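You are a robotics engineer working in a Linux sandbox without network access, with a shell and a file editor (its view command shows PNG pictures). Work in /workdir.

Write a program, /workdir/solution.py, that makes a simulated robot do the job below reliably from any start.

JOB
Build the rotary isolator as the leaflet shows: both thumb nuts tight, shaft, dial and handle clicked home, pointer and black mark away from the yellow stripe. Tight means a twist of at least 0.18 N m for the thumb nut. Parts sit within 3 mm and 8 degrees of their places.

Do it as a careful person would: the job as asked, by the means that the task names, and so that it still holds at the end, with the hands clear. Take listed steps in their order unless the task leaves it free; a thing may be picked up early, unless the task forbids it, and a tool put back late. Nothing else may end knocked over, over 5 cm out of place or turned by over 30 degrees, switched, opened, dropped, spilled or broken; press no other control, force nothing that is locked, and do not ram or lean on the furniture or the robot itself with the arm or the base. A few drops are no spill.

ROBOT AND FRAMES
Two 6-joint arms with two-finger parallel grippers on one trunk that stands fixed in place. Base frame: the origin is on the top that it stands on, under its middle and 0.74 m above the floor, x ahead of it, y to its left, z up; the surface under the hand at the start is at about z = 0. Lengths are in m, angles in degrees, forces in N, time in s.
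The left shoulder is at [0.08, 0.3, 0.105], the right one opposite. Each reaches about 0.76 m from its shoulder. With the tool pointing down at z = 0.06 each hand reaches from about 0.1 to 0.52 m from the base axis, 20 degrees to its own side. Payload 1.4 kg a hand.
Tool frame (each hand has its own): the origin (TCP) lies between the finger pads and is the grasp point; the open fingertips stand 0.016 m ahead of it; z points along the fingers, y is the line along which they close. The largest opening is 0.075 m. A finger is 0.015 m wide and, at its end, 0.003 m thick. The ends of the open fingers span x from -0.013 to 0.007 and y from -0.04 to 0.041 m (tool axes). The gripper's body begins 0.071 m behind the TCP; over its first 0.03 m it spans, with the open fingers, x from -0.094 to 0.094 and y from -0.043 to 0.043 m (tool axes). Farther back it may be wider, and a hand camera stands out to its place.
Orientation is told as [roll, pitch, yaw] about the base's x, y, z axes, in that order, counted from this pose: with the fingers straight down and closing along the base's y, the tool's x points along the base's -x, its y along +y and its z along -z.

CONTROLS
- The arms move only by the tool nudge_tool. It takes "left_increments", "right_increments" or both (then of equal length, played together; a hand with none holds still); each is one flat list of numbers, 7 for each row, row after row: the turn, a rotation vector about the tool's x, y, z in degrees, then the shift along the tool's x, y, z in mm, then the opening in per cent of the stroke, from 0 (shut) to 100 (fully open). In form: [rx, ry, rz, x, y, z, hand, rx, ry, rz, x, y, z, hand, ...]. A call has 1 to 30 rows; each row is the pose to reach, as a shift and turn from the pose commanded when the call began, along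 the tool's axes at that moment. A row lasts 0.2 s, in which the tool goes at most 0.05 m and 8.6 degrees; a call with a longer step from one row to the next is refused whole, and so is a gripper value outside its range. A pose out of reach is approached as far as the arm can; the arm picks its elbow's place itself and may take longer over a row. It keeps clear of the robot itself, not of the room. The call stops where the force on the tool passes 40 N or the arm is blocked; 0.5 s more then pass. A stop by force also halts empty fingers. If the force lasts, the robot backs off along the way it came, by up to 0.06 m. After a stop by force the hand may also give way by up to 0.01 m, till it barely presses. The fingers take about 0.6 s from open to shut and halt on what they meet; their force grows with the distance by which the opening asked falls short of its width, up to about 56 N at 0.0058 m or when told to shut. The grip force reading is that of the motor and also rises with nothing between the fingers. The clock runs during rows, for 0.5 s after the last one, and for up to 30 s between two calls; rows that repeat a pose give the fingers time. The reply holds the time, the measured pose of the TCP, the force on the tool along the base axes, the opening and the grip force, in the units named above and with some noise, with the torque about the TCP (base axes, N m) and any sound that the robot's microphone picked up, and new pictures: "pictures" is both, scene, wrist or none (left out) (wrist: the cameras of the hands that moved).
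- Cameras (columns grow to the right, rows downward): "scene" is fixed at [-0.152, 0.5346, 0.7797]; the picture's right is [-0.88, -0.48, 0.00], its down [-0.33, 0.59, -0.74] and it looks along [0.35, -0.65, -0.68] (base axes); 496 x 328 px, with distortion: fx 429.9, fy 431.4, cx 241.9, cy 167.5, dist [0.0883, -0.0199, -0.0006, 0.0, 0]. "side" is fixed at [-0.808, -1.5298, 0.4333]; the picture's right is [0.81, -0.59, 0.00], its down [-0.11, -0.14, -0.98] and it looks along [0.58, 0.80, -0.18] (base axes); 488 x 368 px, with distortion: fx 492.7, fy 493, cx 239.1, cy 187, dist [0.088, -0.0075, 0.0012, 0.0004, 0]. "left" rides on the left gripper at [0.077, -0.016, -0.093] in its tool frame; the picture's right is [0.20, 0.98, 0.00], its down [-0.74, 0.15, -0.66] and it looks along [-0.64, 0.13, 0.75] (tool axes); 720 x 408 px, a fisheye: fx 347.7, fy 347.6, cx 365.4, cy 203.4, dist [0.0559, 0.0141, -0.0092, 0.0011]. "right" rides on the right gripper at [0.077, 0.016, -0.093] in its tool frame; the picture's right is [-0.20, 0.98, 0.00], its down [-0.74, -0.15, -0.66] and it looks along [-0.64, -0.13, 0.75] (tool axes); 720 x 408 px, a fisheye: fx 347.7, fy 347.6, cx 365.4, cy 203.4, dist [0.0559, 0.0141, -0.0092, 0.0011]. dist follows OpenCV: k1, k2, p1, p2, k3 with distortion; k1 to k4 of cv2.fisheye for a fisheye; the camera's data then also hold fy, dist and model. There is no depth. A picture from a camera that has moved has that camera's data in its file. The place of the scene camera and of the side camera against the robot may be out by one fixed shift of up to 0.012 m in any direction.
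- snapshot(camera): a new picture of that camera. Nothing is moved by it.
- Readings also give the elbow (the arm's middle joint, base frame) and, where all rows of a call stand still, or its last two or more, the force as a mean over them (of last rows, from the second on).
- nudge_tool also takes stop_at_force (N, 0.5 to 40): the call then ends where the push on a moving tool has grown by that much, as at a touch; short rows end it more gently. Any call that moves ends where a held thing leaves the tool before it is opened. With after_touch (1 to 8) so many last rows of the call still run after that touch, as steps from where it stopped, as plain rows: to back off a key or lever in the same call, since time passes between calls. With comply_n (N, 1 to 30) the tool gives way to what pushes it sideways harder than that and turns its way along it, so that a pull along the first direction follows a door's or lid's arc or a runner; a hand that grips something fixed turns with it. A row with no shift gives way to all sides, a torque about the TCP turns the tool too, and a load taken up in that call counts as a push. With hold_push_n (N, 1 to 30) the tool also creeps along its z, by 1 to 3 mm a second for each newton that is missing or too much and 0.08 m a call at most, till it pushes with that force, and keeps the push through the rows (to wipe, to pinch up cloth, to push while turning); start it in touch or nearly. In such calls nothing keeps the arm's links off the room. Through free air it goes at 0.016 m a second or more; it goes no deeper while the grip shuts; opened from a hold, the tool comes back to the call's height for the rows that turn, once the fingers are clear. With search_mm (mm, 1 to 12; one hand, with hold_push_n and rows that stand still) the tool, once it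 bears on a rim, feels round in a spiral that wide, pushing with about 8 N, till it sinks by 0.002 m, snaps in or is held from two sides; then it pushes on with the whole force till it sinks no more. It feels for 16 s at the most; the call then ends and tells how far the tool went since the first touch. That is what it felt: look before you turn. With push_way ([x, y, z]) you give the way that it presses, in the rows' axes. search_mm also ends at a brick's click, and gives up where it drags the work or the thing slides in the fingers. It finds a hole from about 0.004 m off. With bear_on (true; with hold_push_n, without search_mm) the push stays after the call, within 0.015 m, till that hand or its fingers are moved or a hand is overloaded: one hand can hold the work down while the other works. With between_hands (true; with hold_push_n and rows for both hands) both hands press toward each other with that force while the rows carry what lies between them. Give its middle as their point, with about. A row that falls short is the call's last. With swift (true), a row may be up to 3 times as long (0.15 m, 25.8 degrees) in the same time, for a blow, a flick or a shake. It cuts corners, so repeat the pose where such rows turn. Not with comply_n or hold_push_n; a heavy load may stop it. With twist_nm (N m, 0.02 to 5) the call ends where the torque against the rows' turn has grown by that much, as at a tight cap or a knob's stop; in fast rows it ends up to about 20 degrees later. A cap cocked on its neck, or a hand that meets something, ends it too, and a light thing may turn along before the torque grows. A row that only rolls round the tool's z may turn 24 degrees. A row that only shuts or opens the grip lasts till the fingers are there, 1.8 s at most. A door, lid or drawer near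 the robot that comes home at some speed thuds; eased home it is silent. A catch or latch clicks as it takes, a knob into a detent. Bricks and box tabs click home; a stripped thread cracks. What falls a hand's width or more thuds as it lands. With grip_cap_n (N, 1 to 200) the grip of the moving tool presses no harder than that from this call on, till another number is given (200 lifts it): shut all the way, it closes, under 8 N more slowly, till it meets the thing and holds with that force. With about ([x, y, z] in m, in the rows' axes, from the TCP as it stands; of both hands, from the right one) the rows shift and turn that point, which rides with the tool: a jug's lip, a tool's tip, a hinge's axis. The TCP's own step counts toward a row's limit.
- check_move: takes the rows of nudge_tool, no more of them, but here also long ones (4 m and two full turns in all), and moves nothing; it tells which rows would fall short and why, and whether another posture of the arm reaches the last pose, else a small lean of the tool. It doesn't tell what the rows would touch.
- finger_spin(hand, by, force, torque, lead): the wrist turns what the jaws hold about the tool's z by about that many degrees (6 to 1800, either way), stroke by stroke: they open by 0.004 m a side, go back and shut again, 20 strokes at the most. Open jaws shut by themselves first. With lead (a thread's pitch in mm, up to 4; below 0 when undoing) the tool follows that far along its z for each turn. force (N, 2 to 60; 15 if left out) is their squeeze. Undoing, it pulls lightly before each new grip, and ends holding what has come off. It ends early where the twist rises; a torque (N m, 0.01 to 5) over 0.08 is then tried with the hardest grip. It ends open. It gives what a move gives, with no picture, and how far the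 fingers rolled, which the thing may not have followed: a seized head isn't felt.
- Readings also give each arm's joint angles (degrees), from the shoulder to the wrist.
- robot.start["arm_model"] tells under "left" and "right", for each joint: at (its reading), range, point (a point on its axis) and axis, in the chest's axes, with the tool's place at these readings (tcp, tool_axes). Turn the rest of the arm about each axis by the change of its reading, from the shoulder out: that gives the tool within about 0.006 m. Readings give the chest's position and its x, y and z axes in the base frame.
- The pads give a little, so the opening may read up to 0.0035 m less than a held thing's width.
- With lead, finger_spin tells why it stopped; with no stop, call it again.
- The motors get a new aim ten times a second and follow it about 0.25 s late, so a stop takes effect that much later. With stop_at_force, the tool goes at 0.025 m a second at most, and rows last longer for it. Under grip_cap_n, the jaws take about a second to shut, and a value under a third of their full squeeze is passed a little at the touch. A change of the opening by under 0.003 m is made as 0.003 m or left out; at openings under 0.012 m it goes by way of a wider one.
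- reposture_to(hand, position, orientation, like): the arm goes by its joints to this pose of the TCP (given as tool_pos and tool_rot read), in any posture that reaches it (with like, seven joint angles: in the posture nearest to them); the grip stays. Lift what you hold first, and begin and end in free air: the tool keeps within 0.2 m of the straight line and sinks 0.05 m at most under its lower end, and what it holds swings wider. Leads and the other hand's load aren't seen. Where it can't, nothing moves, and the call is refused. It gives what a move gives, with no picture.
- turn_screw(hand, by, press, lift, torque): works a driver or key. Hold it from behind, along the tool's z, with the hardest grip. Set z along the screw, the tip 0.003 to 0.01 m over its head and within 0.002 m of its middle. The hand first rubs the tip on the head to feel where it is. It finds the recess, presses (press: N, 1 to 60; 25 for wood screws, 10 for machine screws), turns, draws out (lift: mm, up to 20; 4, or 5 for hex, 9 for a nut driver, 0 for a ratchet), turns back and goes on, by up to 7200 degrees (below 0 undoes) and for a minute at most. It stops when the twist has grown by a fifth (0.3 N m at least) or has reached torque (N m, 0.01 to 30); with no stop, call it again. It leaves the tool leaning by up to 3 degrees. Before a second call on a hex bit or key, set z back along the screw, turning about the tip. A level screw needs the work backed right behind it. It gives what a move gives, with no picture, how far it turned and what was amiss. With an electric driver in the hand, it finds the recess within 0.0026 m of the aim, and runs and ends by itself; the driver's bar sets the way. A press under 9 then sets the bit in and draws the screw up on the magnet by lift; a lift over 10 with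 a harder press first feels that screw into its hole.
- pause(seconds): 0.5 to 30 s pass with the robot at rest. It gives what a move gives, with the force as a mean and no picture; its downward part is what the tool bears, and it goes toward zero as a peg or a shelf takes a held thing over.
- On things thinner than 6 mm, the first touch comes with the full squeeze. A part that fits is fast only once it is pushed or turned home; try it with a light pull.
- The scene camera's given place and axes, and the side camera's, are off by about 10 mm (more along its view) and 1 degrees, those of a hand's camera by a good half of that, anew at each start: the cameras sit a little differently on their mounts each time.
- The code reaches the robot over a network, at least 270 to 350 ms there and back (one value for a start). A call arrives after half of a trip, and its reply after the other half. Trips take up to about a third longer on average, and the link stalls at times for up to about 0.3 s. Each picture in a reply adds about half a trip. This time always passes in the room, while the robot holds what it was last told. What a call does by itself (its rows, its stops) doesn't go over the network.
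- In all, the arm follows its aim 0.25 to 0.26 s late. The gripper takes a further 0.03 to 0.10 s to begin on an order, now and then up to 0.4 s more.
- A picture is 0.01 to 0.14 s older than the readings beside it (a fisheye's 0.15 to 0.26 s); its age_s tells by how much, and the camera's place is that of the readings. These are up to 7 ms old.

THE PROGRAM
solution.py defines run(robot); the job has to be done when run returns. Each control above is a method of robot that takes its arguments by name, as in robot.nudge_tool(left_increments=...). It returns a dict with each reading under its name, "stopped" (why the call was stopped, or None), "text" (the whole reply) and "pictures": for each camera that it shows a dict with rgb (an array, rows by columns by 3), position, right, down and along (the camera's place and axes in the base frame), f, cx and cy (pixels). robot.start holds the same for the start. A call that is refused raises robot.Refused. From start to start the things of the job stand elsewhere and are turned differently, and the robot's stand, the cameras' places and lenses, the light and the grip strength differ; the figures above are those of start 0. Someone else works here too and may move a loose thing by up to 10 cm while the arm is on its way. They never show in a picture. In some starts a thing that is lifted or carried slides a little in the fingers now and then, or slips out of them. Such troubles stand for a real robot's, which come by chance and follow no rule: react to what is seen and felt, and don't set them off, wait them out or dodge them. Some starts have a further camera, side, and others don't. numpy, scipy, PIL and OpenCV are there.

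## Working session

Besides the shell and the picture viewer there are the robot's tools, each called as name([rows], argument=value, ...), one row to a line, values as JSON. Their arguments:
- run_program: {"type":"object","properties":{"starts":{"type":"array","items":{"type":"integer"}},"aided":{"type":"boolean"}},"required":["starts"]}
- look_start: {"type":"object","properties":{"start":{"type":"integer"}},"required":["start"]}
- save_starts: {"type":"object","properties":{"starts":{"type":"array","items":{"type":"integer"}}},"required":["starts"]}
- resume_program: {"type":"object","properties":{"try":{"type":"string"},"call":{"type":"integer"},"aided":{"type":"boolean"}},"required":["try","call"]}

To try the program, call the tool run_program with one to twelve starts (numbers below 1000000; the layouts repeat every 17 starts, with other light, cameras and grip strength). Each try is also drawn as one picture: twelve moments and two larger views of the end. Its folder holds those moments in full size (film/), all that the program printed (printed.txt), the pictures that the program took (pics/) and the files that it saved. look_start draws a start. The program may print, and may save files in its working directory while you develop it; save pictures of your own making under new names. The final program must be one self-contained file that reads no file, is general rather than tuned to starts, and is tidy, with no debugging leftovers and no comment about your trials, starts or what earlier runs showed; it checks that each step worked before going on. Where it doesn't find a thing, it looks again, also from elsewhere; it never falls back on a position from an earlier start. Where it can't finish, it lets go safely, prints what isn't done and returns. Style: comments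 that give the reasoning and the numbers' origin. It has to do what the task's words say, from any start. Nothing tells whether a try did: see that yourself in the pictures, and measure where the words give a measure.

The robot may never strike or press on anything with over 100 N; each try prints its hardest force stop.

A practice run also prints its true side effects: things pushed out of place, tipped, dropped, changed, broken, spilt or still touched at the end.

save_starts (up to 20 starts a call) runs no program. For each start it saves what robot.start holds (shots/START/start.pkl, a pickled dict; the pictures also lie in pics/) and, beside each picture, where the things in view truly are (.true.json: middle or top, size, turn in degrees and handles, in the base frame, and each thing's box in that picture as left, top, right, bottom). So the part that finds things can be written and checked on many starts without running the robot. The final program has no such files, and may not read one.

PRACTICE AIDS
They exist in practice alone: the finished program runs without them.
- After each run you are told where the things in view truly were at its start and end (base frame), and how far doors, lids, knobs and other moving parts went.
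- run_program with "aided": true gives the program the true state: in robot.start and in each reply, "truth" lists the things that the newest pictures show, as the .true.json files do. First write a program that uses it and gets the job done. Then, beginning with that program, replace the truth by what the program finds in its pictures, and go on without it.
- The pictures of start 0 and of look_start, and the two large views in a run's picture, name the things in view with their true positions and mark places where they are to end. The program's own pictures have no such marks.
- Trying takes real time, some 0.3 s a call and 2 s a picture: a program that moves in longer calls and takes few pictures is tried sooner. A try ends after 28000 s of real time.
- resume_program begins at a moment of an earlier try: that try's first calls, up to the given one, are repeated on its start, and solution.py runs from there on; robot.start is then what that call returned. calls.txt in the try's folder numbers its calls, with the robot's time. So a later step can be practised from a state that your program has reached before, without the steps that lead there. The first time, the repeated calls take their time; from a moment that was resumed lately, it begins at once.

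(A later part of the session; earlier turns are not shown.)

```bash
cd /workdir; cat dev/src/g_hands.py
```

```text
# --------------------------------------------------------------------------- picking and placing

PAD_POINTS = np.array([(x, 0, z) for x in np.linspace(-7, 6.5, 10) for z in np.linspace(-8, TIP_Z + 0.5, 25)])
SPARE = 16.0                                    # how much wider than a part the fingers come down
LET_GO = 4.5                                    # and how much wider they leave it


class Grip:
    """A way to hold a part: `held` is the tool's pose in the part's frame.  The camera's side of
    the hand faces `heading`, and the hand leans to that side by `lean`.  The pads cover the part
    from height `low` to `high`, with the middle of what they cover at `x`.  The hand comes to
    the pose `tool`; if that is `askew`, `aside` or `rolled`, the closing fingers set the part right."""

    def __init__(self, x, heading, lean, width, low, high, cost, askew=0, aside=0, rolled=0):
        turned = pose((np.pi, 0, 0)) @ pose((0, -lean * DEG, 0))
        pad = place(turned, PAD_POINTS)
        lift = low - pad[:, 2].min()
        middle = pad[pad[:, 2] + lift < high, 0].mean()
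        self.held = shift(x, yaw=heading * DEG) @ shift(-middle, 0, lift) @ turned
        self.tool = (shift(x, 0, low, (heading + askew) * DEG) @ pose((rolled * DEG, 0, 0))
                     @ shift(-middle, aside, lift - low) @ turned)
        self.width, self.low, self.rough = width, low, bool(askew or aside or rolled)
        self.opening = min(width + SPARE, STROKE)
        self.cost = cost + abs(lean) / 25 + abs(askew) / 20 + abs(aside) / 4 + abs(rolled) / 8
        self.key = (x, heading, lean, askew, aside, rolled)

    def narrow(self, shape):
        """Take the least opening that passes the part by 3.2 mm, with the lower fingertip at least
        2 mm over the table.  Returns whether there is one that leaves enough of the part to hold."""
        for self.opening in np.arange(STROKE, self.width + 6, -8.0)[::-1]:
            lift = max(2 - place(self.tool, hand_points(self.opening))[:, 2].min(), 0)
            tool = shift(z=lift) @ self.tool
            if hand_distance(place(invert(tool), shape.hull_points), self.opening).min() > 3.2:
                self.tool = tool
                return lift < 3
        return False


def grips(headings, width, low, high, x=0.0, cost=0.0, leans=(0, 10, 20, 30, 45, -10, -20, -30), ways=((),)):
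    return [Grip(x, heading, lean, width, low, high, cost, *way) for heading, lean, way in itertools.product(headings, leans, ways)]


# A deck is taken by an end block, since its floor is thin, and best with its length toward the
# camera.  The fingertips stay 3.5 mm or more over whatever the part rests on.  The steep leans
# are for parts that lie very near a shoulder or very far from it.
DECK_GRIPS = [g for s in (1, -1) for g in grips([90 + 90 * s], 56, 5, 16, 37 * s)
              + grips([90 - 90 * s], 56, 5, 16, 37 * s, cost=3)]
GRIPS = {
    "shaft": grips((0, 90, 180, 270), 7.6, 32, 94, leans=(0, 10, 20, 30, -10, -20)),
    "brown deck": DECK_GRIPS, "black deck": DECK_GRIPS, "grey deck": DECK_GRIPS,
    "end plate": grips((0, 180), 56, 3.5, 13) + [g for x in (-15, 15) for g in grips((0, 180), 56, 3.5, 13, x, 1.5)],
    "cam": grips((90, 270), 19, 3.5, 11) + grips((0, 180), 26, 3.5, 11, cost=0.5),
    "bridge": grips((90, 270), 36, 4.1, 8.9) + grips((90, 270), 36, 4.1, 8.9, leans=(25, 35, 40))
    + grips((0, 180), 8.9, 4.1, 8.9),
    "nut": grips(range(0, 360, 30), 25.2, 3.8, 13, leans=(0, 15, 30, 45, -15, -30)),
    "dial": grips((0, 90, 180, 270), 56, 13, 24),
    "handle": grips((90, 270), 12, 15, 29) + grips((45, 90, 135, 225, 270, 315), 38, 3.5, 12, cost=2)
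    + grips((0, 180), 38, 3.5, 12, cost=1),
}


@functools.cache
def rough_grips(kind):
    """Further grips that do for bringing a part out of a corner."""
    def ways(headings, width, low, high, xs=(0,), askew=(0,), aside=(0,), rolled=(0,)):
        more = list(itertools.product(askew, aside, rolled))
        return [g for x in xs for g in grips(headings, width, low, high, x, 2, (-35, -25, -12, 0, 25, 42), more)]

    if kind == "shaft":
        found = ways((0, 90, 180, 270), 7.6, 32, 94, askew=(-30, -15, 15, 30))
    elif kind == "cam":
        found = [g for h in range(0, 360, 20) for g in ways([h], norm(np.array([26 * np.cos(h * DEG), 19 * np.sin(h * DEG)])),
                                                            3.5, 11, aside=(-14, 0, 14))]
    elif kind == "bridge":
        found = (ways((0, 180), 8.9, 3.3, 8.9, (-13, 0, 13), range(-60, 61, 15), rolled=(-15, 0, 15))
                 + ways((90, 270), 36, 3.6, 8.9))
    elif kind == "nut":
        found = ways(range(0, 360, 30), 25.2, 3.8, 13, aside=(-14, 0, 14))
    elif kind == "handle":
        found = (ways(range(0, 360, 20), 38, 3.5, 12, aside=(-11, 0, 11))
                 + ways((90, 270), 12, 15, 29, askew=range(-45, 46, 15), rolled=(-15, 0, 15)))
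    elif kind == "dial":
        found = ways((0, 90, 180, 270), 56, 13, 24, (-15, 0, 15), (-15, 0, 15))
    else:
        # The higher grips keep the fingertips over the base's plate, should a part lie beside it.
        found = (ways((0, 180), 56, 3.5, 5, (-39, 39), (-15, 0, 15)) + ways((0, 180), 56, 9.2, 13, (-15, 0, 15)) if kind == "end plate"
                 else [g for low in (5, 9.5) for g in ways((0, 180), 56, low, 16, (-39, 39), (-15, 0, 15))])
    return [g for g in found if g.narrow(SHAPES[kind])]


class Handler(Mover):
    """Takes parts from the table and sets them down."""

    def descents(self, arm, tools, rise, opening, needed, ignore=(), load=None, upright=False):
        """Cost of coming from `rise` away onto each of the tool poses, along the fingers or else
        `upright`, with at least the `needed` gap to the things; infinite where that can't be done."""
        cost = np.zeros(len(tools))
        rise, opening = np.broadcast_arrays(rise, opening, cost)[:2]
        if len(tools) > LOT:
            return in_lots(lambda i: self.descents(arm, tools[i], rise[i], opening[i], needed, ignore, load, upright),
                           np.arange(len(tools)))
        q, back = arm.solve(tools)[0], rise[:, None] * (UP if upright else -tools[:, :3, 2])
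        for share in (0, 1, 0.15, 0.4, 0.7):
            for width in np.unique(opening[np.isfinite(cost)]):
                i = np.flatnonzero(np.isfinite(cost) & (opening == width))
                at = pose(at=share * back[i]) @ tools[i]
                there, reached = arm.solve(at, q[i])
                # Leave the joints some play, for a closer look will shift the pose a little.
                play = np.minimum(there - arm.low, arm.high - there).min(1) / DEG
                cost[i[~reached | (play < 1)]] = np.inf
                keep = np.isfinite(cost[i])
                if keep.any():
                    i, at, there, play = i[keep], at[keep], there[keep], play[keep]
                    room = self.room_gap(arm, there, width, load, parked=True)
                    near = self.things_gap(at, width, ignore, load) - needed
                    floor = place(at, BODY_POINTS)[..., 2].min(1) - 8
                    worst = np.minimum(np.minimum(room, near), floor)
                    cost[i] += np.where(worst < 0, np.inf, 0.6 / (1 + np.abs(worst) / 2) + 0.6 / play
                                        + 1 / (1 + (room / 6) ** 2))
        return cost

    @staticmethod
    def rise_for(thing, grip):
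        return thing.shape.top - grip.low + 22

    def grip_costs(self, arm, thing, places, choice, loaded=False):
        """Cost of each grip (columns) on the thing if it stood at each of the places (rows)."""
        tools = (places[:, None] @ np.array([g.held if loaded else g.tool for g in choice])).reshape(-1, 4, 4)
        rise, opening, own = np.tile([(self.rise_for(thing, g), g.opening, g.cost) for g in choice], (len(places), 1)).T
        return (self.descents(arm, tools, rise, opening, 3.0, [thing]) + own).reshape(len(places), -1)

    def best_grips(self, arm, thing, choice, added=0.0, count=1):
        """The cheapest grips on a thing where it lies, each with its cost.  A grip that has
        failed on this thing costs more, and so do those from the same side."""
        costs = self.grip_costs(arm, thing, thing.world[None], choice)[0] + added
        costs += [sum(1.5 + 2 * (key == g.key) for side, key in thing.tried if (side, key[1]) == (arm.side, g.key[1]))
                  for g in choice]
        return [(costs[i], choice[i]) for i in np.argsort(costs)[:count] if costs[i] < np.inf]

    def travel(self, arm, goal, **options):
        """Go by a free route to a pose of the tool, and take a picture there."""
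        self.rest(self.other(arm))
        q, reached = arm.approach(goal)
        corners = self.route(arm, q) if reached else None
        if reached and corners is None:
            self.rest(arm)
            corners = self.route(arm, q)
        if corners is None:
            raise Trouble(f"the {arm.side} arm finds no free way")
        return self.follow_route(arm, corners, look=True, **options)

    def slide(self, arm, goal, step=8.0, **options):
        """Go straight to a pose of the tool, by `step` a row."""
        path = arm.line(goal, step)
        if path is None:
            raise Trouble(f"the {arm.side} arm is at the end of its reach")
        return self.step(arm, path, **options)

    def settle(self, arm, goal, points, within, tries=4):
        """Work off what friction leaves of a move, till these points of the tool's frame are
        sideways within so many millimetres of where they are at the goal."""
        for attempt in range(tries + 1):
            off = norm((place(arm.tool, points) - place(goal, points)) * [1, 1, 0.4]).max()
            self.log("settle", None, None, off, untwist(invert(goal) @ arm.tool) * [1, 1, 1, 57, 57, 57])
            if off < within or attempt == tries or arm.bears:
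                return off
            self.step(arm, arm.between(arm.q, arm.eased(arm.solve(goal, arm.q)[0]), pace=0.2), still=1)

    def lose(self, thing):
        """Note that a thing is not where it was thought to be."""
        for arm in self.arms:
            if arm.held is thing:
                arm.held = None
        thing.last, thing.parent, thing.pose = thing.world[:3, 3], None, None

    def confirm(self, arm, picture, thing):
        """Make sure of a loose thing in a picture from just above it."""
        if not self.refind(arm, picture, thing, (6, 6, 0), (0, 0, 10)):
            self.lose(thing)
            raise Trouble(f"the {thing.kind} is no longer where it was seen")

    def hover(self, arm, thing, grip):
        """Bring the open fingers over a part and make sure of it, and of the way down to it."""
        if arm.opening > grip.opening + 3:
            self.step(arm, arm.q[None], still=2, opening=grip.opening)
        for _ in range(3):
            aimed = thing.world
            above = aimed @ grip.tool @ shift(z=-self.rise_for(thing, grip))
            self.confirm(arm, self.travel(arm, above, opening=grip.opening), thing)
            if self.grip_costs(arm, thing, thing.world[None], [grip])[0, 0] == np.inf:
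                break
            change = untwist(invert(aimed) @ thing.world)
            if norm(change[:3]) < 8 and norm(change[3:]) < 8 * DEG:
                if self.allowed(arm, [arm.q, arm.solve(thing.world @ grip.tool, arm.q)[0]]):
                    return
                break
        raise Trouble(f"the {thing.kind} can't be taken from this side")

    def pick(self, arm, thing, grip):
        """Take a part from the table, coming and going along the fingers."""
        rise = self.rise_for(thing, grip)
        tips = np.array([[0, s * grip.width / 2, TIP_Z] for s in (1, -1)])

        def goal(back=0.0):
            return thing.world @ grip.tool @ shift(z=-back)

        thing.tried.append((arm.side, grip.key))
        self.hover(arm, thing, grip)
        # Half way down the picture is sharper, and the fingers still stand over the part.
        self.slide(arm, goal(rise - 16), still=1)
        self.settle(arm, goal(rise - 16), tips, 1.5, tries=1)
        self.confirm(arm, self.look(arm), thing)
        self.slide(arm, goal(1.0), step=6.0, still=1)
        if self.settle(arm, goal(), tips, 0.7, tries=3) > 2.5:
            raise Trouble(f"the fingers don't get down round the {thing.kind}")
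        self.step(arm, arm.q[None], still=5, opening=0.0)
        self.log("shut", None, None, arm.opening, arm.reply[f"{arm.side}_grip_force"])
        if not grip.width - 4.5 < arm.opening < grip.width + 2.5:
            self.step(arm, arm.q[None], still=4, opening=grip.opening)
            self.slide(arm, goal(rise))
            self.belief.loosen(thing, "pose", np.diag(spreads((4, 4, 0), (0, 0, 8)) ** 2))
            raise Trouble(f"the fingers did not close on the {thing.kind} as they should")
        # The closing fingers centre the part and turn it square to them.
        off = untwist(invert(arm.tool) @ thing.world @ grip.tool)
        self.put(thing, arm, twist(off * [1, 0, 1, 0, 1, 0]) @ invert(grip.held), (0.7, 0.4, 0.7), (0.7, 1.0, 1.5))
        if grip.rough:
            self.belief.loosen(thing, "pose", np.diag(spreads((3, 3, 1.5), (4, 4, 12)) ** 2))
        arm.held, arm.width, thing.tried, thing.grade = thing, arm.opening, [], 1.0
        self.slide(arm, arm.tool @ shift(z=-max(rise - 10, 26)), look=True)
        self.check_load(arm)

    def check_load(self, arm, seen=True):
        """Make sure that a part is still in the fingers, and that the last picture showed it."""
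        thing = arm.held
        if arm.opening < arm.width - 3:
            self.lose(thing)
            raise Trouble(f"the {thing.kind} slipped out of the fingers")
        self.log("held", None, None, untwist(thing.pose) * [1, 1, 1, 57.3, 57.3, 57.3])
        if seen and thing not in self.fits:
            raise Trouble(f"the {thing.kind} can't be made out in the fingers")

    def let_go(self, arm, away, parent, at, mm, degrees):
        """Open a little, note where the part stays, and go straight away; returns a picture."""
        thing, arm.held = arm.held, None
        self.put(thing, parent, at, mm, degrees)
        self.step(arm, arm.q[None], still=3, opening=arm.width + 1.5 + LET_GO)
        return self.slide(arm, pose(at=away) @ arm.tool, look=True)

    def sink(self, arm, goal, step):
        """Lower a part straight to a pose of the tool, or till it bears on something.  Friction
        may leave the arm short with no force on it, and it is then aimed lower; it may also feign
        a touch, so the arm goes on after a stop as long as it gets anywhere."""
        path, lower = arm.line(goal, step), 0.0
        if path is None:
            raise Trouble(f"the {arm.side} arm is at the end of its reach")
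        while path is not None:
            before = arm.tool[2, 3]
            ran = arm.play(path, still=1, pressing=True, stop_at_force=14)
            self.log("sink", None, None, arm.tool[:3, 3] - goal[:3, 3], arm.force, str(arm.reply["stopped"])[:20])
            self.check_load(arm, seen=False)
            lower += 1.5 * ran
            if arm.bears or arm.tool[2, 3] < goal[2, 3] + 1 or lower > 5 or not ran and before - arm.tool[2, 3] < 2:
                return
            path = arm.solve(shift(z=-lower) @ goal, arm.q)[0][None] if ran else arm.line(goal, step)

    def set_down(self, arm, at):
        """Stand the held part on the table; by touch from higher up, if it can't be made out."""
        thing = arm.held

        def goal(back):
            return at @ invert(thing.pose) @ shift(z=-back)

        self.travel(arm, goal(45 if thing.misses else 24))
        self.check_load(arm, seen=False)
        if not thing.misses:
            self.slide(arm, goal(5), step=5.0, still=1)
            self.settle(arm, goal(5), place(thing.pose, thing.shape.corners), 1.5, tries=2)
        self.sink(arm, goal(-1), 1.5)
        stands, away = shift(*thing.world[:2, 3], yaw=yaw_of(thing.world)), -(thing.shape.top + 20) * arm.tool[:3, 2]
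        self.confirm(arm, self.let_go(arm, away, None, stands, (2, 2, 0.15), (0.1, 0.1, 3)), thing)

    def free_places(self, thing, count=500):
        """Poses on the bare table before the robot, with room for the fingers round the thing."""
        cells = CHART[self.table]
        reach = np.min([norm(cells - a.shoulder) for a in self.arms], axis=0)
        cells = cells[(reach < 480) & (reach > 170) & (norm(cells) > 160) & (cells[:, 0] > 90)]
        places = pose(np.outer(self.random.uniform(-np.pi, np.pi, count), UP), self.random.choice(cells, count))
        corners = place(places, thing.shape.ring)
        room = np.minimum(FIXTURES.distance(corners + UP).min(1),
                          -(corners[..., :2] @ self.fences[:, :2].T + self.fences[:, 2]).max((1, 2)))
        if self.leaflet is not None:
            room = np.minimum(room, LEAFLET.distance(place(invert(self.leaflet), corners + UP)).min(1))
        for other in self.found():
            if other is not thing:
                room = np.minimum(room, self.part_gap(invert(other.world) @ places, thing.shape, other.shape))
        return places[room > 22]

    def move_over(self, thing, taker, wanted):
        """Bring a part to a place where the taker gets it by one of the `wanted` grips (with
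        their costs), or failing that nearer to the base."""
        places = self.free_places(thing)
        after = 50 + norm(places[:, :3, 3] - self.base.world[:3, 3]) / 10
        after = np.minimum(after, (self.grip_costs(taker, thing, places, list(wanted)) + list(wanted.values())).min(1))
        after += norm(places[:, :3, 3] - thing.world[:3, 3]) / 400
        places, after = places[np.argsort(after)], np.sort(after)
        if thing.parent is None:
            options = []
            for choice in (GRIPS[thing.kind], rough_grips(thing.kind)):
                if min((o[0] for o in options), default=np.inf) > 6:
                    options += [(cost, arm, g) for arm in self.arms for cost, g in self.best_grips(arm, thing, choice, count=5)]
        else:
            low = place(invert(thing.pose), PAD_POINTS)[:, 2].min()
            grip = Grip(0, 0, 0, thing.parent.width + 1.5, low, low + 99, 0)
            grip.held = invert(thing.pose)
            options = [(0.0, thing.parent, grip)]
        best = (np.inf,)
        for cost, arm, grip in sorted(options, key=lambda o: o[0]):
            if len(places) and cost + after[0] < best[0]:
                total = cost + after + self.grip_costs(arm, thing, places, [grip], loaded=True)[:, 0]
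                if total.min() < best[0]:
                    best = total.min(), arm, grip, places[total.argmin()]
        if best[0] == np.inf:
            raise Trouble(f"no hand can get at the {thing.kind}")
        _, arm, grip, at = best
        self.log("move", None, None, thing.kind, arm.side, grip.key, best[0], at[:2, 3], yaw_of(at) / DEG)
        if arm.held is not thing:
            self.pick(arm, thing, grip)
        self.set_down(arm, at)
```

```bash
cd /workdir; cat dev/src/h_job.py dev/src/j_run.py
```

```text
# --------------------------------------------------------------------------- the job

# Heights on the base, as close pictures of the built-in parts give them.
SHAFT_FOOT, STACK_FOOT, PLATE_TOP, DIAL_FOOT, SHAFT_TOP = 9.5, 15.0, 69.0, 69.5, 104.0
PITCH, THREAD_START = 1.0, 7.0                  # an M6 nut slides on till it is 7 mm over the plate


class Step:
    """One part to fit: its seat on the base, and the heights of its foot, falling, at which it
    meets something that it has to pass over or go into."""

    def __init__(self, kind, x, y, z, entries):
        self.kind, self.seat, self.entries = kind, shift(x, y, z), [e - z for e in entries]
        self.thing, self.rests = None, None


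def leaflet_steps():
    steps = [Step("shaft", 0, 0, SHAFT_FOOT, [BLOCK_TOP])]
    for level, colour in enumerate(("brown", "black", "grey")):
        z = STACK_FOOT + level * DECK_HEIGHT
        steps += [Step(f"{colour} deck", 0, 0, z, [SHAFT_TOP, STUD_TOP]),
                  Step("cam", 0, 0, z + DECK_FLOOR, [SHAFT_TOP]),
                  Step("bridge", 0, SLOT_Y - 0.5, z + DECK_FLOOR, [])]
    return steps + [Step("end plate", 0, 0, STACK_FOOT + 3 * DECK_HEIGHT, [SHAFT_TOP, STUD_TOP]),
                    *[Step("nut", x, 0, PLATE_TOP + THREAD_START, [STUD_TOP]) for x in (-STUD_X, STUD_X)],
                    Step("dial", 0, 0, DIAL_FOOT, [SHAFT_TOP]),
                    Step("handle", 0, 0, DIAL_FOOT + 24, [SHAFT_TOP])]


class Builder(Handler):
    """Fetches the parts and fits them onto the base."""

    def __init__(self, robot):
        super().__init__(robot)
        self.steps = leaflet_steps()

    def rise_over(self, step):
        """Height over its seat from which a part comes straight down."""
        top = STUD_TOP if step.kind in ("shaft", "bridge", "nut") else SHAFT_TOP
        return top + 12 - step.seat[2, 3]

    def fitting_costs(self, step, tools, widths, needed=0.8):
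        """Cost of fitting the part with the tool at each of these poses in its frame, and the
        seat for each: the cheapest of the turns at which the part is the same."""
        period = PERIOD.get(step.kind, 2 * np.pi)
        seats = step.seat @ pose(np.outer(np.arange(0, 2 * np.pi - 0.01, period), UP))
        goals = (self.base.world @ seats[:, None] @ tools).reshape(-1, 4, 4)
        openings = np.tile(np.asarray(widths) + LET_GO, len(seats))
        loose = [t for t in self.found() if t.kind == step.kind and t.parent is None]
        costs = self.descents(self.fitter, goals, self.rise_over(step), openings, needed, loose, upright=True).reshape(len(seats), -1)
        return costs.min(0), seats[costs.argmin(0)]

    @property
    def fitter(self):
        return min(self.arms, key=lambda arm: norm(arm.shoulder - self.base.middle))

    def wanted_grips(self, step):
        """The grips with which the part can be fitted, with their costs."""
        choice = GRIPS[step.kind]
        costs = self.fitting_costs(step, np.array([g.tool for g in choice]), [g.width for g in choice])[0]
        if not np.isfinite(costs).any():
            raise Trouble(f"the hand can't bring the {step.kind} to its place")
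        return {g: c for g, c in zip(choice, costs) if c < np.inf}

    def loose_part(self, kind):
        """A part of this kind that is not built in yet; it is searched for if need be."""
        def candidates():
            return [t for t in self.found() if t.kind == kind and t.parent is not self.base]

        if not candidates():
            self.look_for(candidates, next(t.last for t in self.missing() if t.kind == kind))
        if not candidates():
            raise Trouble(f"the {kind} is nowhere to be seen")
        return min(candidates(), key=lambda t: (t.parent is None, norm(t.middle - self.base.middle)))

    def take_stock(self):
        """Look for loose things that are no longer where they were: they may now be in the way."""
        self.drop_doubtful()
        for thing in self.missing():
            if thing.pose is None and not thing.sought:
                thing.sought = True
                self.look_for(lambda: thing.pose is not None, thing.last)
        if self.base.pose is None:
            raise Trouble("the base is nowhere to be seen")

    def fetch(self, step):
        """Get the part into the fitting hand in such a way that it can be fitted; returns the seat."""
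        arm = self.fitter
        for _ in range(6):
            thing, wanted = self.loose_part(step.kind), self.wanted_grips(step)
            if thing.parent is arm:
                cost, seat = self.fitting_costs(step, invert(thing.pose)[None], [arm.width + 1.5], needed=-0.7)
                if cost[0] < np.inf and thing.misses < 3:
                    return seat[0]
            elif thing.parent is None and len(thing.tried) < 3:
                best = self.best_grips(arm, thing, list(wanted), list(wanted.values()))
                self.log("fetch", None, None, step.kind, *[(g.key, round(c, 1)) for c, g in best])
                if best:
                    self.pick(arm, thing, best[0][1])
                    continue
            self.move_over(thing, arm, wanted)
        raise Trouble(f"no fit grip on the {step.kind} was got")

    def over(self, arm, seat, height):
        """Pose of the tool with its part this high over the seat."""
        return self.base.world @ shift(z=height) @ seat @ invert(arm.held.pose)

    def offset(self, thing, seat):
        """How far a part is from its seat, as a twist."""
        return untwist(invert(self.base.world @ seat) @ thing.world)

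    def sees_base(self, arm, picture):
        return any(t.parent is self.base for t in self.fits) or self.refind(arm, picture, self.base, (4, 4, 0), (0, 0, 4))

    def find_base(self, arm, picture):
        if not self.sees_base(arm, picture):
            raise Trouble("the base can't be made out")

    def bring_over(self, arm, step, seat):
        """Carry the part over its seat, making sure of it and of the base.  A wide part hides
        the base, so that is first looked at from beside, best on the camera's side of the hand."""
        rise, side = self.rise_over(step), np.sign(arm.mount[1, 3])
        for aside in (-55, 80, -90) if "deck" in step.kind or step.kind == "end plate" else (0, -45, 45):
            goal = self.over(arm, seat, rise) @ shift(y=aside * side)
            q, reached = arm.approach(goal)
            if reached and self.gap(arm, q[None])[0] > 3:
                picture = self.travel(arm, goal)
                self.check_load(arm)
                if self.sees_base(arm, picture):
                    return self.slide(arm, self.over(arm, seat, rise), step=15.0, still=1)
        raise Trouble("the base can't be made out")

    def close_in(self, arm, seat, height):
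        """Come down to this height over the seat and look.  The last corrections are made on the
        way down, so that the joints that carry the descent keep to one side of their friction.
        A bridge has only 2.5 mm to pass the cam, so it comes down farther out."""
        thing = arm.held
        foot = place(thing.pose, thing.shape.corners[thing.shape.corners[:, 2] == 0])
        wide = shift(y=-2.5 * (thing.kind == "bridge")) @ seat
        self.slide(arm, self.over(arm, wide, height + 7), step=8.0, still=1)
        self.settle(arm, self.over(arm, wide, height + 5), foot, 1.0, tries=1)
        self.look(arm)
        self.check_load(arm)
        for above in (3.5, 2, 1, 0.3, 0):
            off = self.settle(arm, self.over(arm, wide if above > 3 else seat, height + above), foot, 0.5, tries=1)
            if off < 0.6 and above < 3 or arm.bears:
                break

    def feel_in(self, arm, force=4.0, reach=3.0):
        """Let the robot feel round for the way in; it then pushes on as far as the part goes."""
        lower = arm.chain(arm.solve(shift(z=-10) @ arm.tool, arm.q)[0])[0]
        way = (invert(arm.read) @ lower)[:3, 3]
        arm.play(arm.q[None], still=1, hold_push_n=force, search_mm=reach, push_way=(way / norm(way)).round(4).tolist())
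        self.log("feel", None, None, arm.force, arm.reply["text"])

    def look_again(self, arm):
        """Measure where the part has got to; its push may have moved the loose base."""
        self.belief.loosen(self.base, "pose", np.diag(spreads((1, 1, 0), (0, 0, 1)) ** 2))
        self.look(arm)
        self.check_load(arm, seen=False)

    def lower(self, arm, step, seat):
        """Thread the part over or into what it meets, down to its seat."""
        def height():
            self.log("at", None, None, self.offset(arm.held, seat) * [1, 1, 1, 57.3, 57.3, 57.3])
            # What the links have given under a load since the last picture isn't in the readings.
            return self.offset(arm.held, seat)[2] + GIVE * max(arm.force[2] - arm.force_looked[2], 0)

        for entry in step.entries:
            if height() > entry + 1:
                self.close_in(arm, seat, entry + 1.5)
                self.sink(arm, self.over(arm, seat, max(entry - 4.5, -0.5)), 1.3)
            if height() > entry - 2.2:
                self.feel_in(arm)
                self.look_again(arm)
            if height() > entry - 1.7:
                raise Trouble(f"the {step.kind} does not go on")
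        if height() > 7:
            self.sink(arm, self.over(arm, seat, 4), 3.0)
        self.sink(arm, self.over(arm, seat, 0), 1.3)
        if height() > (4 if step.kind == "nut" else 9):
            raise Trouble(f"the {step.kind} sticks on its way down")

    def slot_in(self, arm, seat):
        """Put a bridge into its slot, whose 3 mm rim is too low for that search.  A picture tells
        whether it has passed the rim, on which the fingertips may then stand; if not, places
        round about are tried."""
        for x, y in ((0, 0), (0, 0.8), (0, -0.8), (0.8, 0), (-0.8, 0), (0, 0)):
            aim = shift(x, y) @ seat
            self.close_in(arm, aim, 4.5)
            self.sink(arm, self.over(arm, aim, -0.7), 1.3)
            self.look_again(arm)
            off = self.offset(arm.held, seat)
            self.log("slot", None, None, off * [1, 1, 1, 57.3, 57.3, 57.3])
            tips = off[2] + place(invert(arm.held.pose), PAD_POINTS)[:, 2].min()
            if off[2] < 1.3 or (off[2] < 2.1 or tips < 4.2) and norm(off[:2]) < 1:
                return
        raise Trouble("the bridge does not go into its slot")

    def press_home(self, arm):
        """Press harder and harder till the part snaps in; the arm gives about 1 mm for 3 N."""
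        start = arm.tool
        for depth in (4, 7, 9, 11, 13, 15):
            ran = arm.play(arm.solve(shift(z=-depth) @ start, arm.q)[0][None], still=1, pressing=True)
            self.log("press", None, None, depth, arm.tool[:3, 3] - start[:3, 3], arm.force, arm.reply["text"])
            if "snap" in arm.heard or not ran or arm.force[2] > 32:
                break
        arm.play(arm.q[None], still=1)
        if "snap" not in arm.heard:
            raise Trouble(f"the {arm.held.kind} does not click home")

    def fit(self, arm, step, seat):
        thing = arm.held
        self.bring_over(arm, step, seat)
        arm.heard = ""
        if step.kind == "bridge":
            self.slot_in(arm, seat)
        else:
            self.lower(arm, step, seat)
        if step.kind in ("shaft", "dial", "handle"):
            self.press_home(arm)
        clear = self.over(arm, seat, self.rise_over(step))
        step.thing, step.rests = thing, seat
        self.let_go(arm, 22 * UP, self.base, seat, (0.6, 0.6, 1.0), (1, 1, 2))
        self.slide(arm, clear, step=12.0)

    def inspect(self, arm, step):
        """See that a part has stayed in its seat.  One that has not counts as loose again."""
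        thing, picture, traces = step.thing, self.look(arm), []
        for _ in range(3):
            if picture is None or self.refind(arm, picture, thing, 3, 8):
                break
            fit, telling = self.measure(arm, picture, thing)
            traces += [fit.grade] * telling if fit else []
            picture, _ = self.view(arm, thing.middle[None], np.ones(1), farthest=300)
        off = self.offset(thing, step.rests)
        self.log("fitted", None, None, thing in self.fits, off * [1, 1, 1, 57.3, 57.3, 57.3], traces)
        if thing.kind == "nut":                 # it may have turned and gone on down
            off[2:] = max(off[2], 0), 0, 0, 0
        if thing not in self.fits and traces and max(traces) < 0.36:
            self.lose(thing)
        elif thing in self.fits and (norm(off[:3]) > 2.8 or norm(off[3:]) > 7 * DEG):
            self.put(thing, None, thing.world, 1.5, 3)
        else:
            return
        step.thing = None
        raise Trouble(f"the {thing.kind} is not in its seat")


# --------------------------------------------------------------------------- the run

class Job(Tightener):
    """Takes the leaflet's steps in order and tries a step anew after a mishap."""

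    ATTEMPTS = 12

    def retreat(self, arm):
        """Let go of whatever is fixed, and rise straight till the hand and its load are clear."""
        if arm.held is None and arm.command == 0:
            arm.play(arm.q[None], still=3, opening=arm.opening + 10)
        if arm.held is not None and arm.opening < arm.width - 3:
            self.lose(arm.held)
        tools = pose(at=np.outer(np.arange(0, 140, 10), UP)) @ arm.tool
        gaps = self.things_gap(tools, arm.opening, (), arm.held and (arm.held.shape, arm.held.pose))
        for tool in tools[np.argmax(gaps >= min(8, gaps.max())):0:-1]:
            path = arm.line(tool, 6.0)
            if path is not None and self.room_gap(arm, path, arm.opening).min() > -3:
                arm.play(path, still=1)
                break

    def persist(self, name, action):
        """Do something; after a mishap, get clear and try it anew."""
        for attempt in range(self.ATTEMPTS):
            try:
                self.log("STEP", None, None, name, attempt)
                for arm in self.arms if attempt else []:
                    self.retreat(arm)
                return action()
            except (Trouble, self.robot.Refused, np.linalg.LinAlgError) as trouble:
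                print(f"{name}: {trouble}"[:160])
                self.log("TROUBLE", None, None, str(trouble))
        raise Trouble(f"{self.ATTEMPTS} tries at the {name} failed")

    def carry_out(self, step):
        """Take a step of the leaflet, or what is left of it."""
        if step.thing is None:
            self.take_stock()
            self.fit(self.fitter, step, self.fetch(step))
        self.inspect(self.fitter, step)
        if step.kind == "nut":
            self.tighten(self.fitter, step.thing)

    def wind_up(self):
        """Put down whatever is still held, and take the hands away."""
        for arm in self.arms:
            try:
                self.retreat(arm)
                if arm.held is not None:
                    self.move_over(arm.held, arm, {GRIPS[arm.held.kind][0]: 0.0})
                self.rest(arm)
            except (Trouble, self.robot.Refused) as trouble:
                print(f"The {arm.side} hand is not put away: {trouble}")


def run(robot):
    job = Job(robot)
    to_do = list(job.steps)
    try:
        job.persist("survey", job.explore)
        while to_do:
            job.persist(to_do[0].kind, lambda: job.carry_out(to_do[0]))
            to_do.pop(0)
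    except (Trouble, robot.Refused) as trouble:
        print(f"Stopped, because {trouble}. Not done: {', '.join(step.kind for step in to_do)}.")
    job.wind_up()
    if not to_do:
        print("The isolator is built.")
```

```bash
cd /workdir; cat dev/src/c_arm.py; cat dev/drive.py; cat dev/fake.py; cat dev/parts.py
```

```text
# --------------------------------------------------------------------------- arms

JOINTS = [0, 1, 3, 4, 5, 6]                     # the third of the seven readings is no joint
ROW_MM, ROW_TURN = 36.0, 7.5 * DEG              # a row may take 50 mm and 8.6 degrees
JOINT_MARGIN = 1.5 * DEG
GIVE = 0.3                                      # mm that the links bend for a newton on the tool
STICTION = np.array([0.02, 0.18, 0.09, 0.25, 0.17, 0.28]) * DEG     # how far behind its aim a joint stays


class Arm:
    """One arm: its kinematics, what has been learnt of their errors, and its calls.

    `q` always means joint angles as the motors read them.  The true joints differ from them by
    offsets and by sag under gravity, and the arm's foot is shifted and tilted: these are its 6, 4
    and 6 `errors`.  `rest` is what that model leaves over near the present posture, and `mount`
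    is the true place of the camera on the hand."""

    def __init__(self, robot, side):
        self.robot, self.side = robot, side
        start, model = robot.start, robot.start["arm_model"][side]
        chest = frame(np.array(start["chest axes"]).T, np.array(start["chest position"]) * 1000)
        self.home = np.array(model["at"])[JOINTS] * DEG
        self.low, self.high = (np.array(model["range"])[JOINTS] * DEG + [JOINT_MARGIN, -JOINT_MARGIN]).T
        self.pivots = place(chest, np.array(model["point"])[JOINTS] * 1000)
        self.axes = np.array(model["axis"])[JOINTS] @ chest[:3, :3].T
        self.axes /= norm(self.axes)[:, None]
        self.home_tool = chest @ frame(np.array(model["tool_axes"]).T, np.array(model["tcp"]) * 1000)
        self.shoulder = self.pivots[0] * [1, 1, 0]
        self.errors, self.rest = np.zeros(16), pose()
        self.command, self.held, self.width, self.slack, self.heard = 100.0, None, 0.0, np.zeros(6), ""
        self.note(start)
        camera = start["pictures"][side]
        axes = np.c_[camera["right"], camera["down"], camera["along"]]
        self.mount = invert(self.read) @ frame(axes, np.array(camera["position"]) * 1000)
        self.lens, self.finger_fits, self.sure_looks = Lens(camera), 0, 0
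        self.q_looked, self.force_looked = self.q, self.force

    # ---- kinematics; all of it takes stacks of postures

    def chain(self, q):
        """Tool pose, joint pivots and joint axes at these angles."""
        angle = np.asarray(q) - self.home
        m = np.broadcast_to(np.eye(4), angle.shape[:-1] + (4, 4))
        pivots, axes = [], []
        for i, (pivot, axis) in enumerate(zip(self.pivots, self.axes)):
            pivots.append(m[..., :3, :3] @ pivot + m[..., :3, 3])
            axes.append(m[..., :3, :3] @ axis)
            k = np.zeros((4, 4))
            k[:3, :3], k[:3, 3] = skew(axis), np.cross(pivot, axis)
            a = angle[..., i, None, None]
            m = m @ (np.eye(4) + np.sin(a) * k + (1 - np.cos(a)) * (k @ k))
        return m @ self.home_tool, np.stack(pivots, -2), np.stack(axes, -2)

    def loads(self, q):
        """Rough gravity torques (N m) on joints 2 to 5, for links of 0.7 to 1.3 kg."""
        tool, pivots, axes = self.chain(q)
        weights = [((pivots[..., 1, :] + pivots[..., 2, :]) / 2, 0.013, 1),
                   ((pivots[..., 2, :] + pivots[..., 3, :]) / 2, 0.010, 2),
                   (pivots[..., 4, :], 0.007, 3), ((pivots[..., 5, :] + tool[..., :3, 3]) / 2, 0.007, 5)]
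        return np.stack([sum(w * (np.cross(UP, c - pivots[..., j, :]) * axes[..., j, :]).sum(-1)
                             for c, w, link in weights if link >= j) for j in range(1, 5)], -1)

    def true_joints(self, q):
        out = q + self.errors[:6]
        out[..., 1:5] += self.errors[6:10] * self.loads(q)
        return out

    @property
    def foot(self):
        return pose(at=self.shoulder) @ twist(self.errors[10:]) @ pose(at=-self.shoulder)

    def tool_at(self, q):
        return self.foot @ self.chain(self.true_joints(q))[0] @ self.rest

    def sensitivity(self):
        """How the true tool pose (a twist in its own frame) depends on `errors`."""
        tool, pivots, axes = self.chain(self.true_joints(self.q))
        rates = np.c_[np.cross(axes, tool[:3, 3] - pivots) @ tool[:3, :3], axes @ tool[:3, :3]].T
        return np.c_[rates, rates[:, 1:5] * self.loads(self.q), adjoint(invert(tool) @ pose(at=self.shoulder))]

    def descend_on(self, goals, q, rounds, low=-np.inf, high=np.inf, turn_weight=200.0):
        """Damped Newton steps on the plain chain; returns the angles and what is still missing."""
        weight = np.r_[1, 1, 1, [turn_weight] * 3]
        for _ in range(rounds):
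            tool, pivots, axes = self.chain(q)
            miss = untwist(goals @ invert(tool))
            miss[..., :3] = goals[..., :3, 3] - tool[..., :3, 3]
            miss *= weight
            if np.abs(miss).max() < 0.02:
                break
            rates = np.concatenate([np.cross(axes, tool[..., None, :3, 3] - pivots), axes], -1) * weight
            pull = (rates @ miss[..., None])[..., 0]
            rates = rates * ~((q <= low) & (pull < 0) | (q >= high) & (pull > 0))[..., None]
            normal = rates @ np.swapaxes(rates, -1, -2) + 10 * np.eye(6)
            step = np.linalg.solve(normal, rates @ miss[..., None])[..., 0]
            q = np.clip(q + step * np.minimum(1, 0.5 / (np.abs(step).max(-1, keepdims=True) + 1e-9)), low, high)
        return q, norm(miss)

    def solve(self, goals, seed=None, turn_weight=200.0):
        """Angles that bring the true tool to the goals, and whether they get there."""
        goals = invert(self.foot) @ goals @ invert(self.rest)
        if seed is None:
            wrist = place(goals, np.array([[-43.0, 0, -150]]))[..., 0, :] - self.shoulder
            q = np.broadcast_to(self.home, goals.shape[:-2] + (6,)).copy()
            bearing, mirror = np.arctan2(wrist[..., 1], wrist[..., 0]), np.sign(self.axes[0, 2])
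            q[..., 0] = mirror * bearing
            q[..., 5] = mirror * wrap(bearing - np.arctan2(-goals[..., 0, 1], goals[..., 1, 1]))
            q = self.descend_on(goals, q, 8)[0]
        else:
            q = np.broadcast_to(seed, goals.shape[:-2] + (6,))
        for rounds in (6, 3):
            off = self.true_joints(q) - q
            q, miss = self.descend_on(goals, np.clip(q, self.low, self.high) + off, rounds,
                                      self.low + off, self.high + off, turn_weight)
            q = q - off
        return q, miss < 0.5

    def approach(self, goals, seed=None):
        """The same, but with a joint at its limit the tool may lean by up to 4 degrees."""
        q, reached = self.solve(goals, seed)
        return (q, reached) if reached.all() else self.solve(goals, q, turn_weight=7.0)

    @property
    def tool(self):
        return self.tool_at(self.q)

    @property
    def bears(self):
        """Whether the tool rests on something; in free air the force reads up to 3 N."""
        return self.force[2] > 5

    # ---- calls

    def note(self, reply):
        """Take over the readings of a reply."""
        def get(name):
            return np.array(reply[f"{self.side}_{name}"], float)

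        turn = Rotation.from_euler("xyz", get("tool_rot"), degrees=True).as_matrix()
        self.read = frame(turn @ FINGERS_DOWN, get("tool_pos") * 1000)
        # The pose is told more finely than the angles, so these are refined to match it.
        self.q = self.descend_on(self.read, get("joint angles")[JOINTS] * DEG, 4)[0]
        self.aim = self.read
        self.opening, self.force = float(get("width")) * 1000, get("contact_force")
        self.reply = reply
        self.heard += " ".join(line for line in reply.get("text", "").splitlines() if "heard" in line)

    def rows(self, poses):
        steps = untwist(invert(self.aim) @ poses)
        for last, turn in zip(steps[:, 3:], steps[1:, 3:]):
            if norm(turn - last) > np.pi:       # go on past half a turn rather than flip over
                turn *= 1 - 2 * np.pi / norm(turn)
        return np.c_[steps[:, 3:] / DEG, steps[:, :3], np.full(len(steps), self.command)]

    def play(self, path, still=0, picture=False, pressing=False, opening=None, at_row=None, **options):
        """Run through the postures, a row each, then stand for `still` rows.  The fingers go to
        the `opening`, if any, `at_row` or else at the end.  Returns whether all rows ran.  Rows count
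        from the pose last commanded, which is taken to be the one measured: that works off
        friction and sag.  Only while `pressing` do the two differ."""
        poses, before = self.chain(np.vstack([path] + [path[-1:]] * still))[0], self.q
        commands = np.full(len(poses), self.command)
        if opening is not None:
            commands[len(path) if at_row is None else at_row:] = min(100.0, 100 * opening / STROKE)
        while len(poses):
            # Rotation vectors stretch as they grow; a new call begins before a step gets too long.
            rows = self.rows(poses[:30])
            far = norm(np.diff(rows[:, :3], axis=0, prepend=0)) > (25 if options.get("swift") else 8.5)
            count = max(1, far.argmax()) if far.any() else len(far)
            rows[:count, 6], self.command = commands[:count], commands[count - 1]
            now, poses, commands = poses[:count], poses[count:], commands[count:]
            arguments = {f"{self.side}_increments": rows[:count].round(3).ravel().tolist(), **options}
            if picture and not len(poses):
                arguments["pictures"] = "wrist"
            self.note(self.robot.nudge_tool(**arguments))
            if self.reply["stopped"]:
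                return False
            if pressing or len(poses):
                self.aim = now[-1]
        moved = np.abs(self.q - before) > 0.04 * DEG
        last = path[-1] - (path[-2] if len(path) > 1 else before)
        self.slack = np.where(moved, np.sign(last) * STICTION, (self.slack + path[-1] - before).clip(-STICTION, STICTION))
        return True

    def eased(self, q):
        """What to ask for so that the joints, with their friction, stop at q."""
        way = q - self.q
        return q + (np.abs(way) > 0.04 * DEG) * (np.sign(way) * STICTION - self.slack)

    def between(self, a, b, pace=1.0):
        """Postures from a (left out) to b, evenly spaced and no more than a row apart."""
        fine = self.chain(np.linspace(a, b, 9))[0]
        steps = untwist(invert(fine[:-1]) @ fine[1:])
        rows = 8 * max(norm(steps[:, :3]).max() / ROW_MM, norm(steps[:, 3:]).max() / ROW_TURN) / pace
        return np.linspace(a, b, int(rows) + 2)[1:]

    def line(self, goal, step):
        """Postures on the straight way of the true tool to the goal, or None if out of reach."""
        tool = self.tool
        way = untwist(invert(tool) @ goal)
        count = int(max(norm(way[:3]) / step, norm(way[3:]) / ROW_TURN)) + 1
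        path, reached = self.approach(tool @ twist(np.linspace(0 * way, way, count + 1)[1:]), self.q)
        return path if reached.all() else None
"""development driver: optional resume from a checkpoint, optional last step"""
import json, traceback, resource, time, rec
from sol import *
def run(robot):
    cfg = json.load(open('/workdir/dev/cfg.json')); R = rec.Rec(robot); rec.record_snaps(); t0 = time.time()
    job = None
    if cfg.get('raw'):
        import raw; return getattr(raw, cfg['raw'])(robot)
    try:
        if cfg.get('ck'):
            job = rec.restore(R, '/workdir/runs/' + cfg['ck']); job.__class__ = Job
            for new, old in zip(leaflet_steps(), job.steps): old.__dict__.update({k: v for k, v in new.__dict__.items() if k != 'thing'})
            for t in job.things: t.shape = SHAPES[t.kind]
        else:
            job = Job(R); job.persist('survey', job.explore); job.done = 0; rec.checkpoint(job, 'e')
            if job.missing() or job.leaflet is None: print('missing', [t.kind for t in job.missing()], job.leaflet is None)
        if cfg.get('exp'):
            import exps; getattr(exps, cfg['exp'])(job, R)
        else:
            for step in job.steps[job.done:cfg.get('until', 99)]:
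                job.persist(step.kind, lambda: job.carry_out(step)); job.done += 1; rec.checkpoint(job, f'{job.done}')
    except Trouble as e: print('STOP', e)
    except Exception: print(traceback.format_exc()[-700:])
    try:
        if job and not cfg.get('exp'): job.wind_up()
    except Exception: print(traceback.format_exc()[-700:])
    R.save(); print('done', getattr(job, 'done', None), 'cpu', round(time.process_time()), 'wall', round(time.time() - t0), 'MB', resource.getrusage(0).ru_maxrss >> 10)
"""a kinematic stand-in for the robot with perfect sight, to test the planning from a checkpoint"""
import sys, time, pickle, traceback, rec, sol
from sol import *
class Fake:
    class Refused(Exception): pass
    def __init__(s, job): s.job = job; s.cmd = {}; s.calls = 0; s.pics = 0; s.rows = 0; s.log = []; s.base_calls = 0
    def check_move(s, **k): return {'text': 'every row is in reach'}
    def reply(s, a, T, q, width):
        p = a.side + '_'; j = np.zeros(7); j[JOINTS] = q / DEG
        return {p + 'tool_pos': T[:3, 3] / 1000, p + 'tool_rot': Rotation.from_matrix(T[:3, :3] @ FINGERS_DOWN).as_euler('xyz', degrees=True), p + 'joint angles': j,
                p + 'width': width / 1000, p + 'contact_force': [0, 0, 0], p + 'grip_force': 0, p + 'moment': [0, 0, 0], 'stopped': None, 'text': 'heard: snap', 'pictures': {a.side: None}}
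    def nudge_tool(s, **k):
        a = s.job.arms['left_increments' in k]; r = np.array(k[a.side + '_increments']).reshape(-1, 7); s.calls += 1; s.rows += len(r); s.pics += 'pictures' in k
        assert len(r) <= 30
        d = np.diff(np.vstack([np.zeros(7), r]), axis=0)
        assert k.get("swift") and norm(d[:, :3]).max() < 25 or norm(d[:, 3:6]).max() <= 50 and np.where(norm(d[:, :2]) + norm(d[:, 3:5]) < 1e-2, norm(d[:, :3]) / 24, norm(d[:, :3]) / 8.6).max() <= 1, d
        C = s.cmd.get(a.side, a.read); q = a.q
        for x in r: T = C @ pose(x[:3] * DEG, x[3:6]); q, m = a.descend_on(T, q, 6)
        s.cmd[a.side] = T; w = r[-1, 6] * 0.75
        if w == 0:
            if a.held: w = a.width
            else:
                tool = a.tool_at(q); t = min(s.job.found()[1:], key=lambda t: t.shape.distance(place(invert(t.world) @ tool, np.array([[0, 0, 14.]])))[0])
                w = min(GRIPS[t.kind] + rough_grips(t.kind), key=lambda g: norm(untwist(invert(t.world @ g.tool) @ tool) * [1, 1, 1, 50, 50, 50])).width - 1.5
        out = s.reply(a, T, q, w)
        if 'twist_nm' in k and min(t.pose[2, 3] for t in s.job.things if t.kind == 'nut' and t.parent is s.job.base and norm(t.middle - a.tool[:3, 3]) < 30) < PLATE_TOP + 0.01: out['stopped'] = 'torque'
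        return out
def take_in(self, arm, data): self.fits = {t: None for t in self.found()}
def fake(path):
    job = rec.restore(None, path); job.__class__ = Job; R = Fake(job); job.robot = R
    for a in job.arms: a.robot = R
    for new, old in zip(leaflet_steps(), job.steps): old.__dict__.update({k: v for k, v in new.__dict__.items() if k != 'thing'})
    for t in job.things: t.shape = SHAPES[t.kind]
    World.take_in = take_in; World.search = World.glimpse = lambda *a, **k: None
    return job, R
if __name__ == '__main__':
  for path in sys.argv[1:]:
    job, R = fake('/workdir/runs/' + path); rec.OUT[0] = open('/tmp/fake_' + path.split('/')[0] + '.txt', 'w'); t0 = time.time(); out = []
    for step in job.steps[job.done:]:
        c = R.calls
        try: job.persist(step.kind, lambda: job.carry_out(step)); out.append(f'{step.kind[:5]}:{R.calls - c}')
        except Trouble as e: out.append(f'{step.kind} TROUBLE {e}'); break
    job.wind_up(); import resource
    print(resource.getrusage(0).ru_maxrss >> 10, 'MB', path, ' '.join(out), f'| {R.calls} calls {R.pics} pics {R.rows} rows {time.time() - t0:.0f} s')
from sol import *
def gaps(self, arm, q, opening=None):
    opening = opening or arm.opening; q = np.atleast_2d(q)
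    links = lambda arm, q: self.links(place(arm.foot, arm.chain(arm.true_joints(q))[1]))
    tools = arm.tool_at(q); out = dict(own=self.own_gap(arm, q, opening)); hand, limbs = place(tools, hand_points(opening)[::3]), links(arm, q)
    other = self.other(arm); theirs = cKDTree(np.vstack([links(other, other.q), place(other.tool_at(other.q), hand_points(STROKE)[::3])]))
    out['other'] = np.minimum(theirs.query(hand[:, ::4])[0].min(1) - LINK_RADIUS - 10, theirs.query(limbs)[0].min(1) - 2 * LINK_RADIUS - 10)
    for n, points, radius in (('hand', hand, 10), ('limb', limbs, LINK_RADIUS + 10)):
        out['fence ' + n] = -(points[..., :2] @ self.fences[:, :2].T + self.fences[:, 2]).max((1, 2)) - radius
        if self.leaflet is not None: out['leaf ' + n] = LEAFLET.distance(place(invert(self.leaflet), points)).min(1) - radius - 30 / (1 + arm.sure_looks)
    out['things'] = self.things_gap(tools, opening)
    return {k: v.round().astype(int).tolist() for k, v in out.items()}
```

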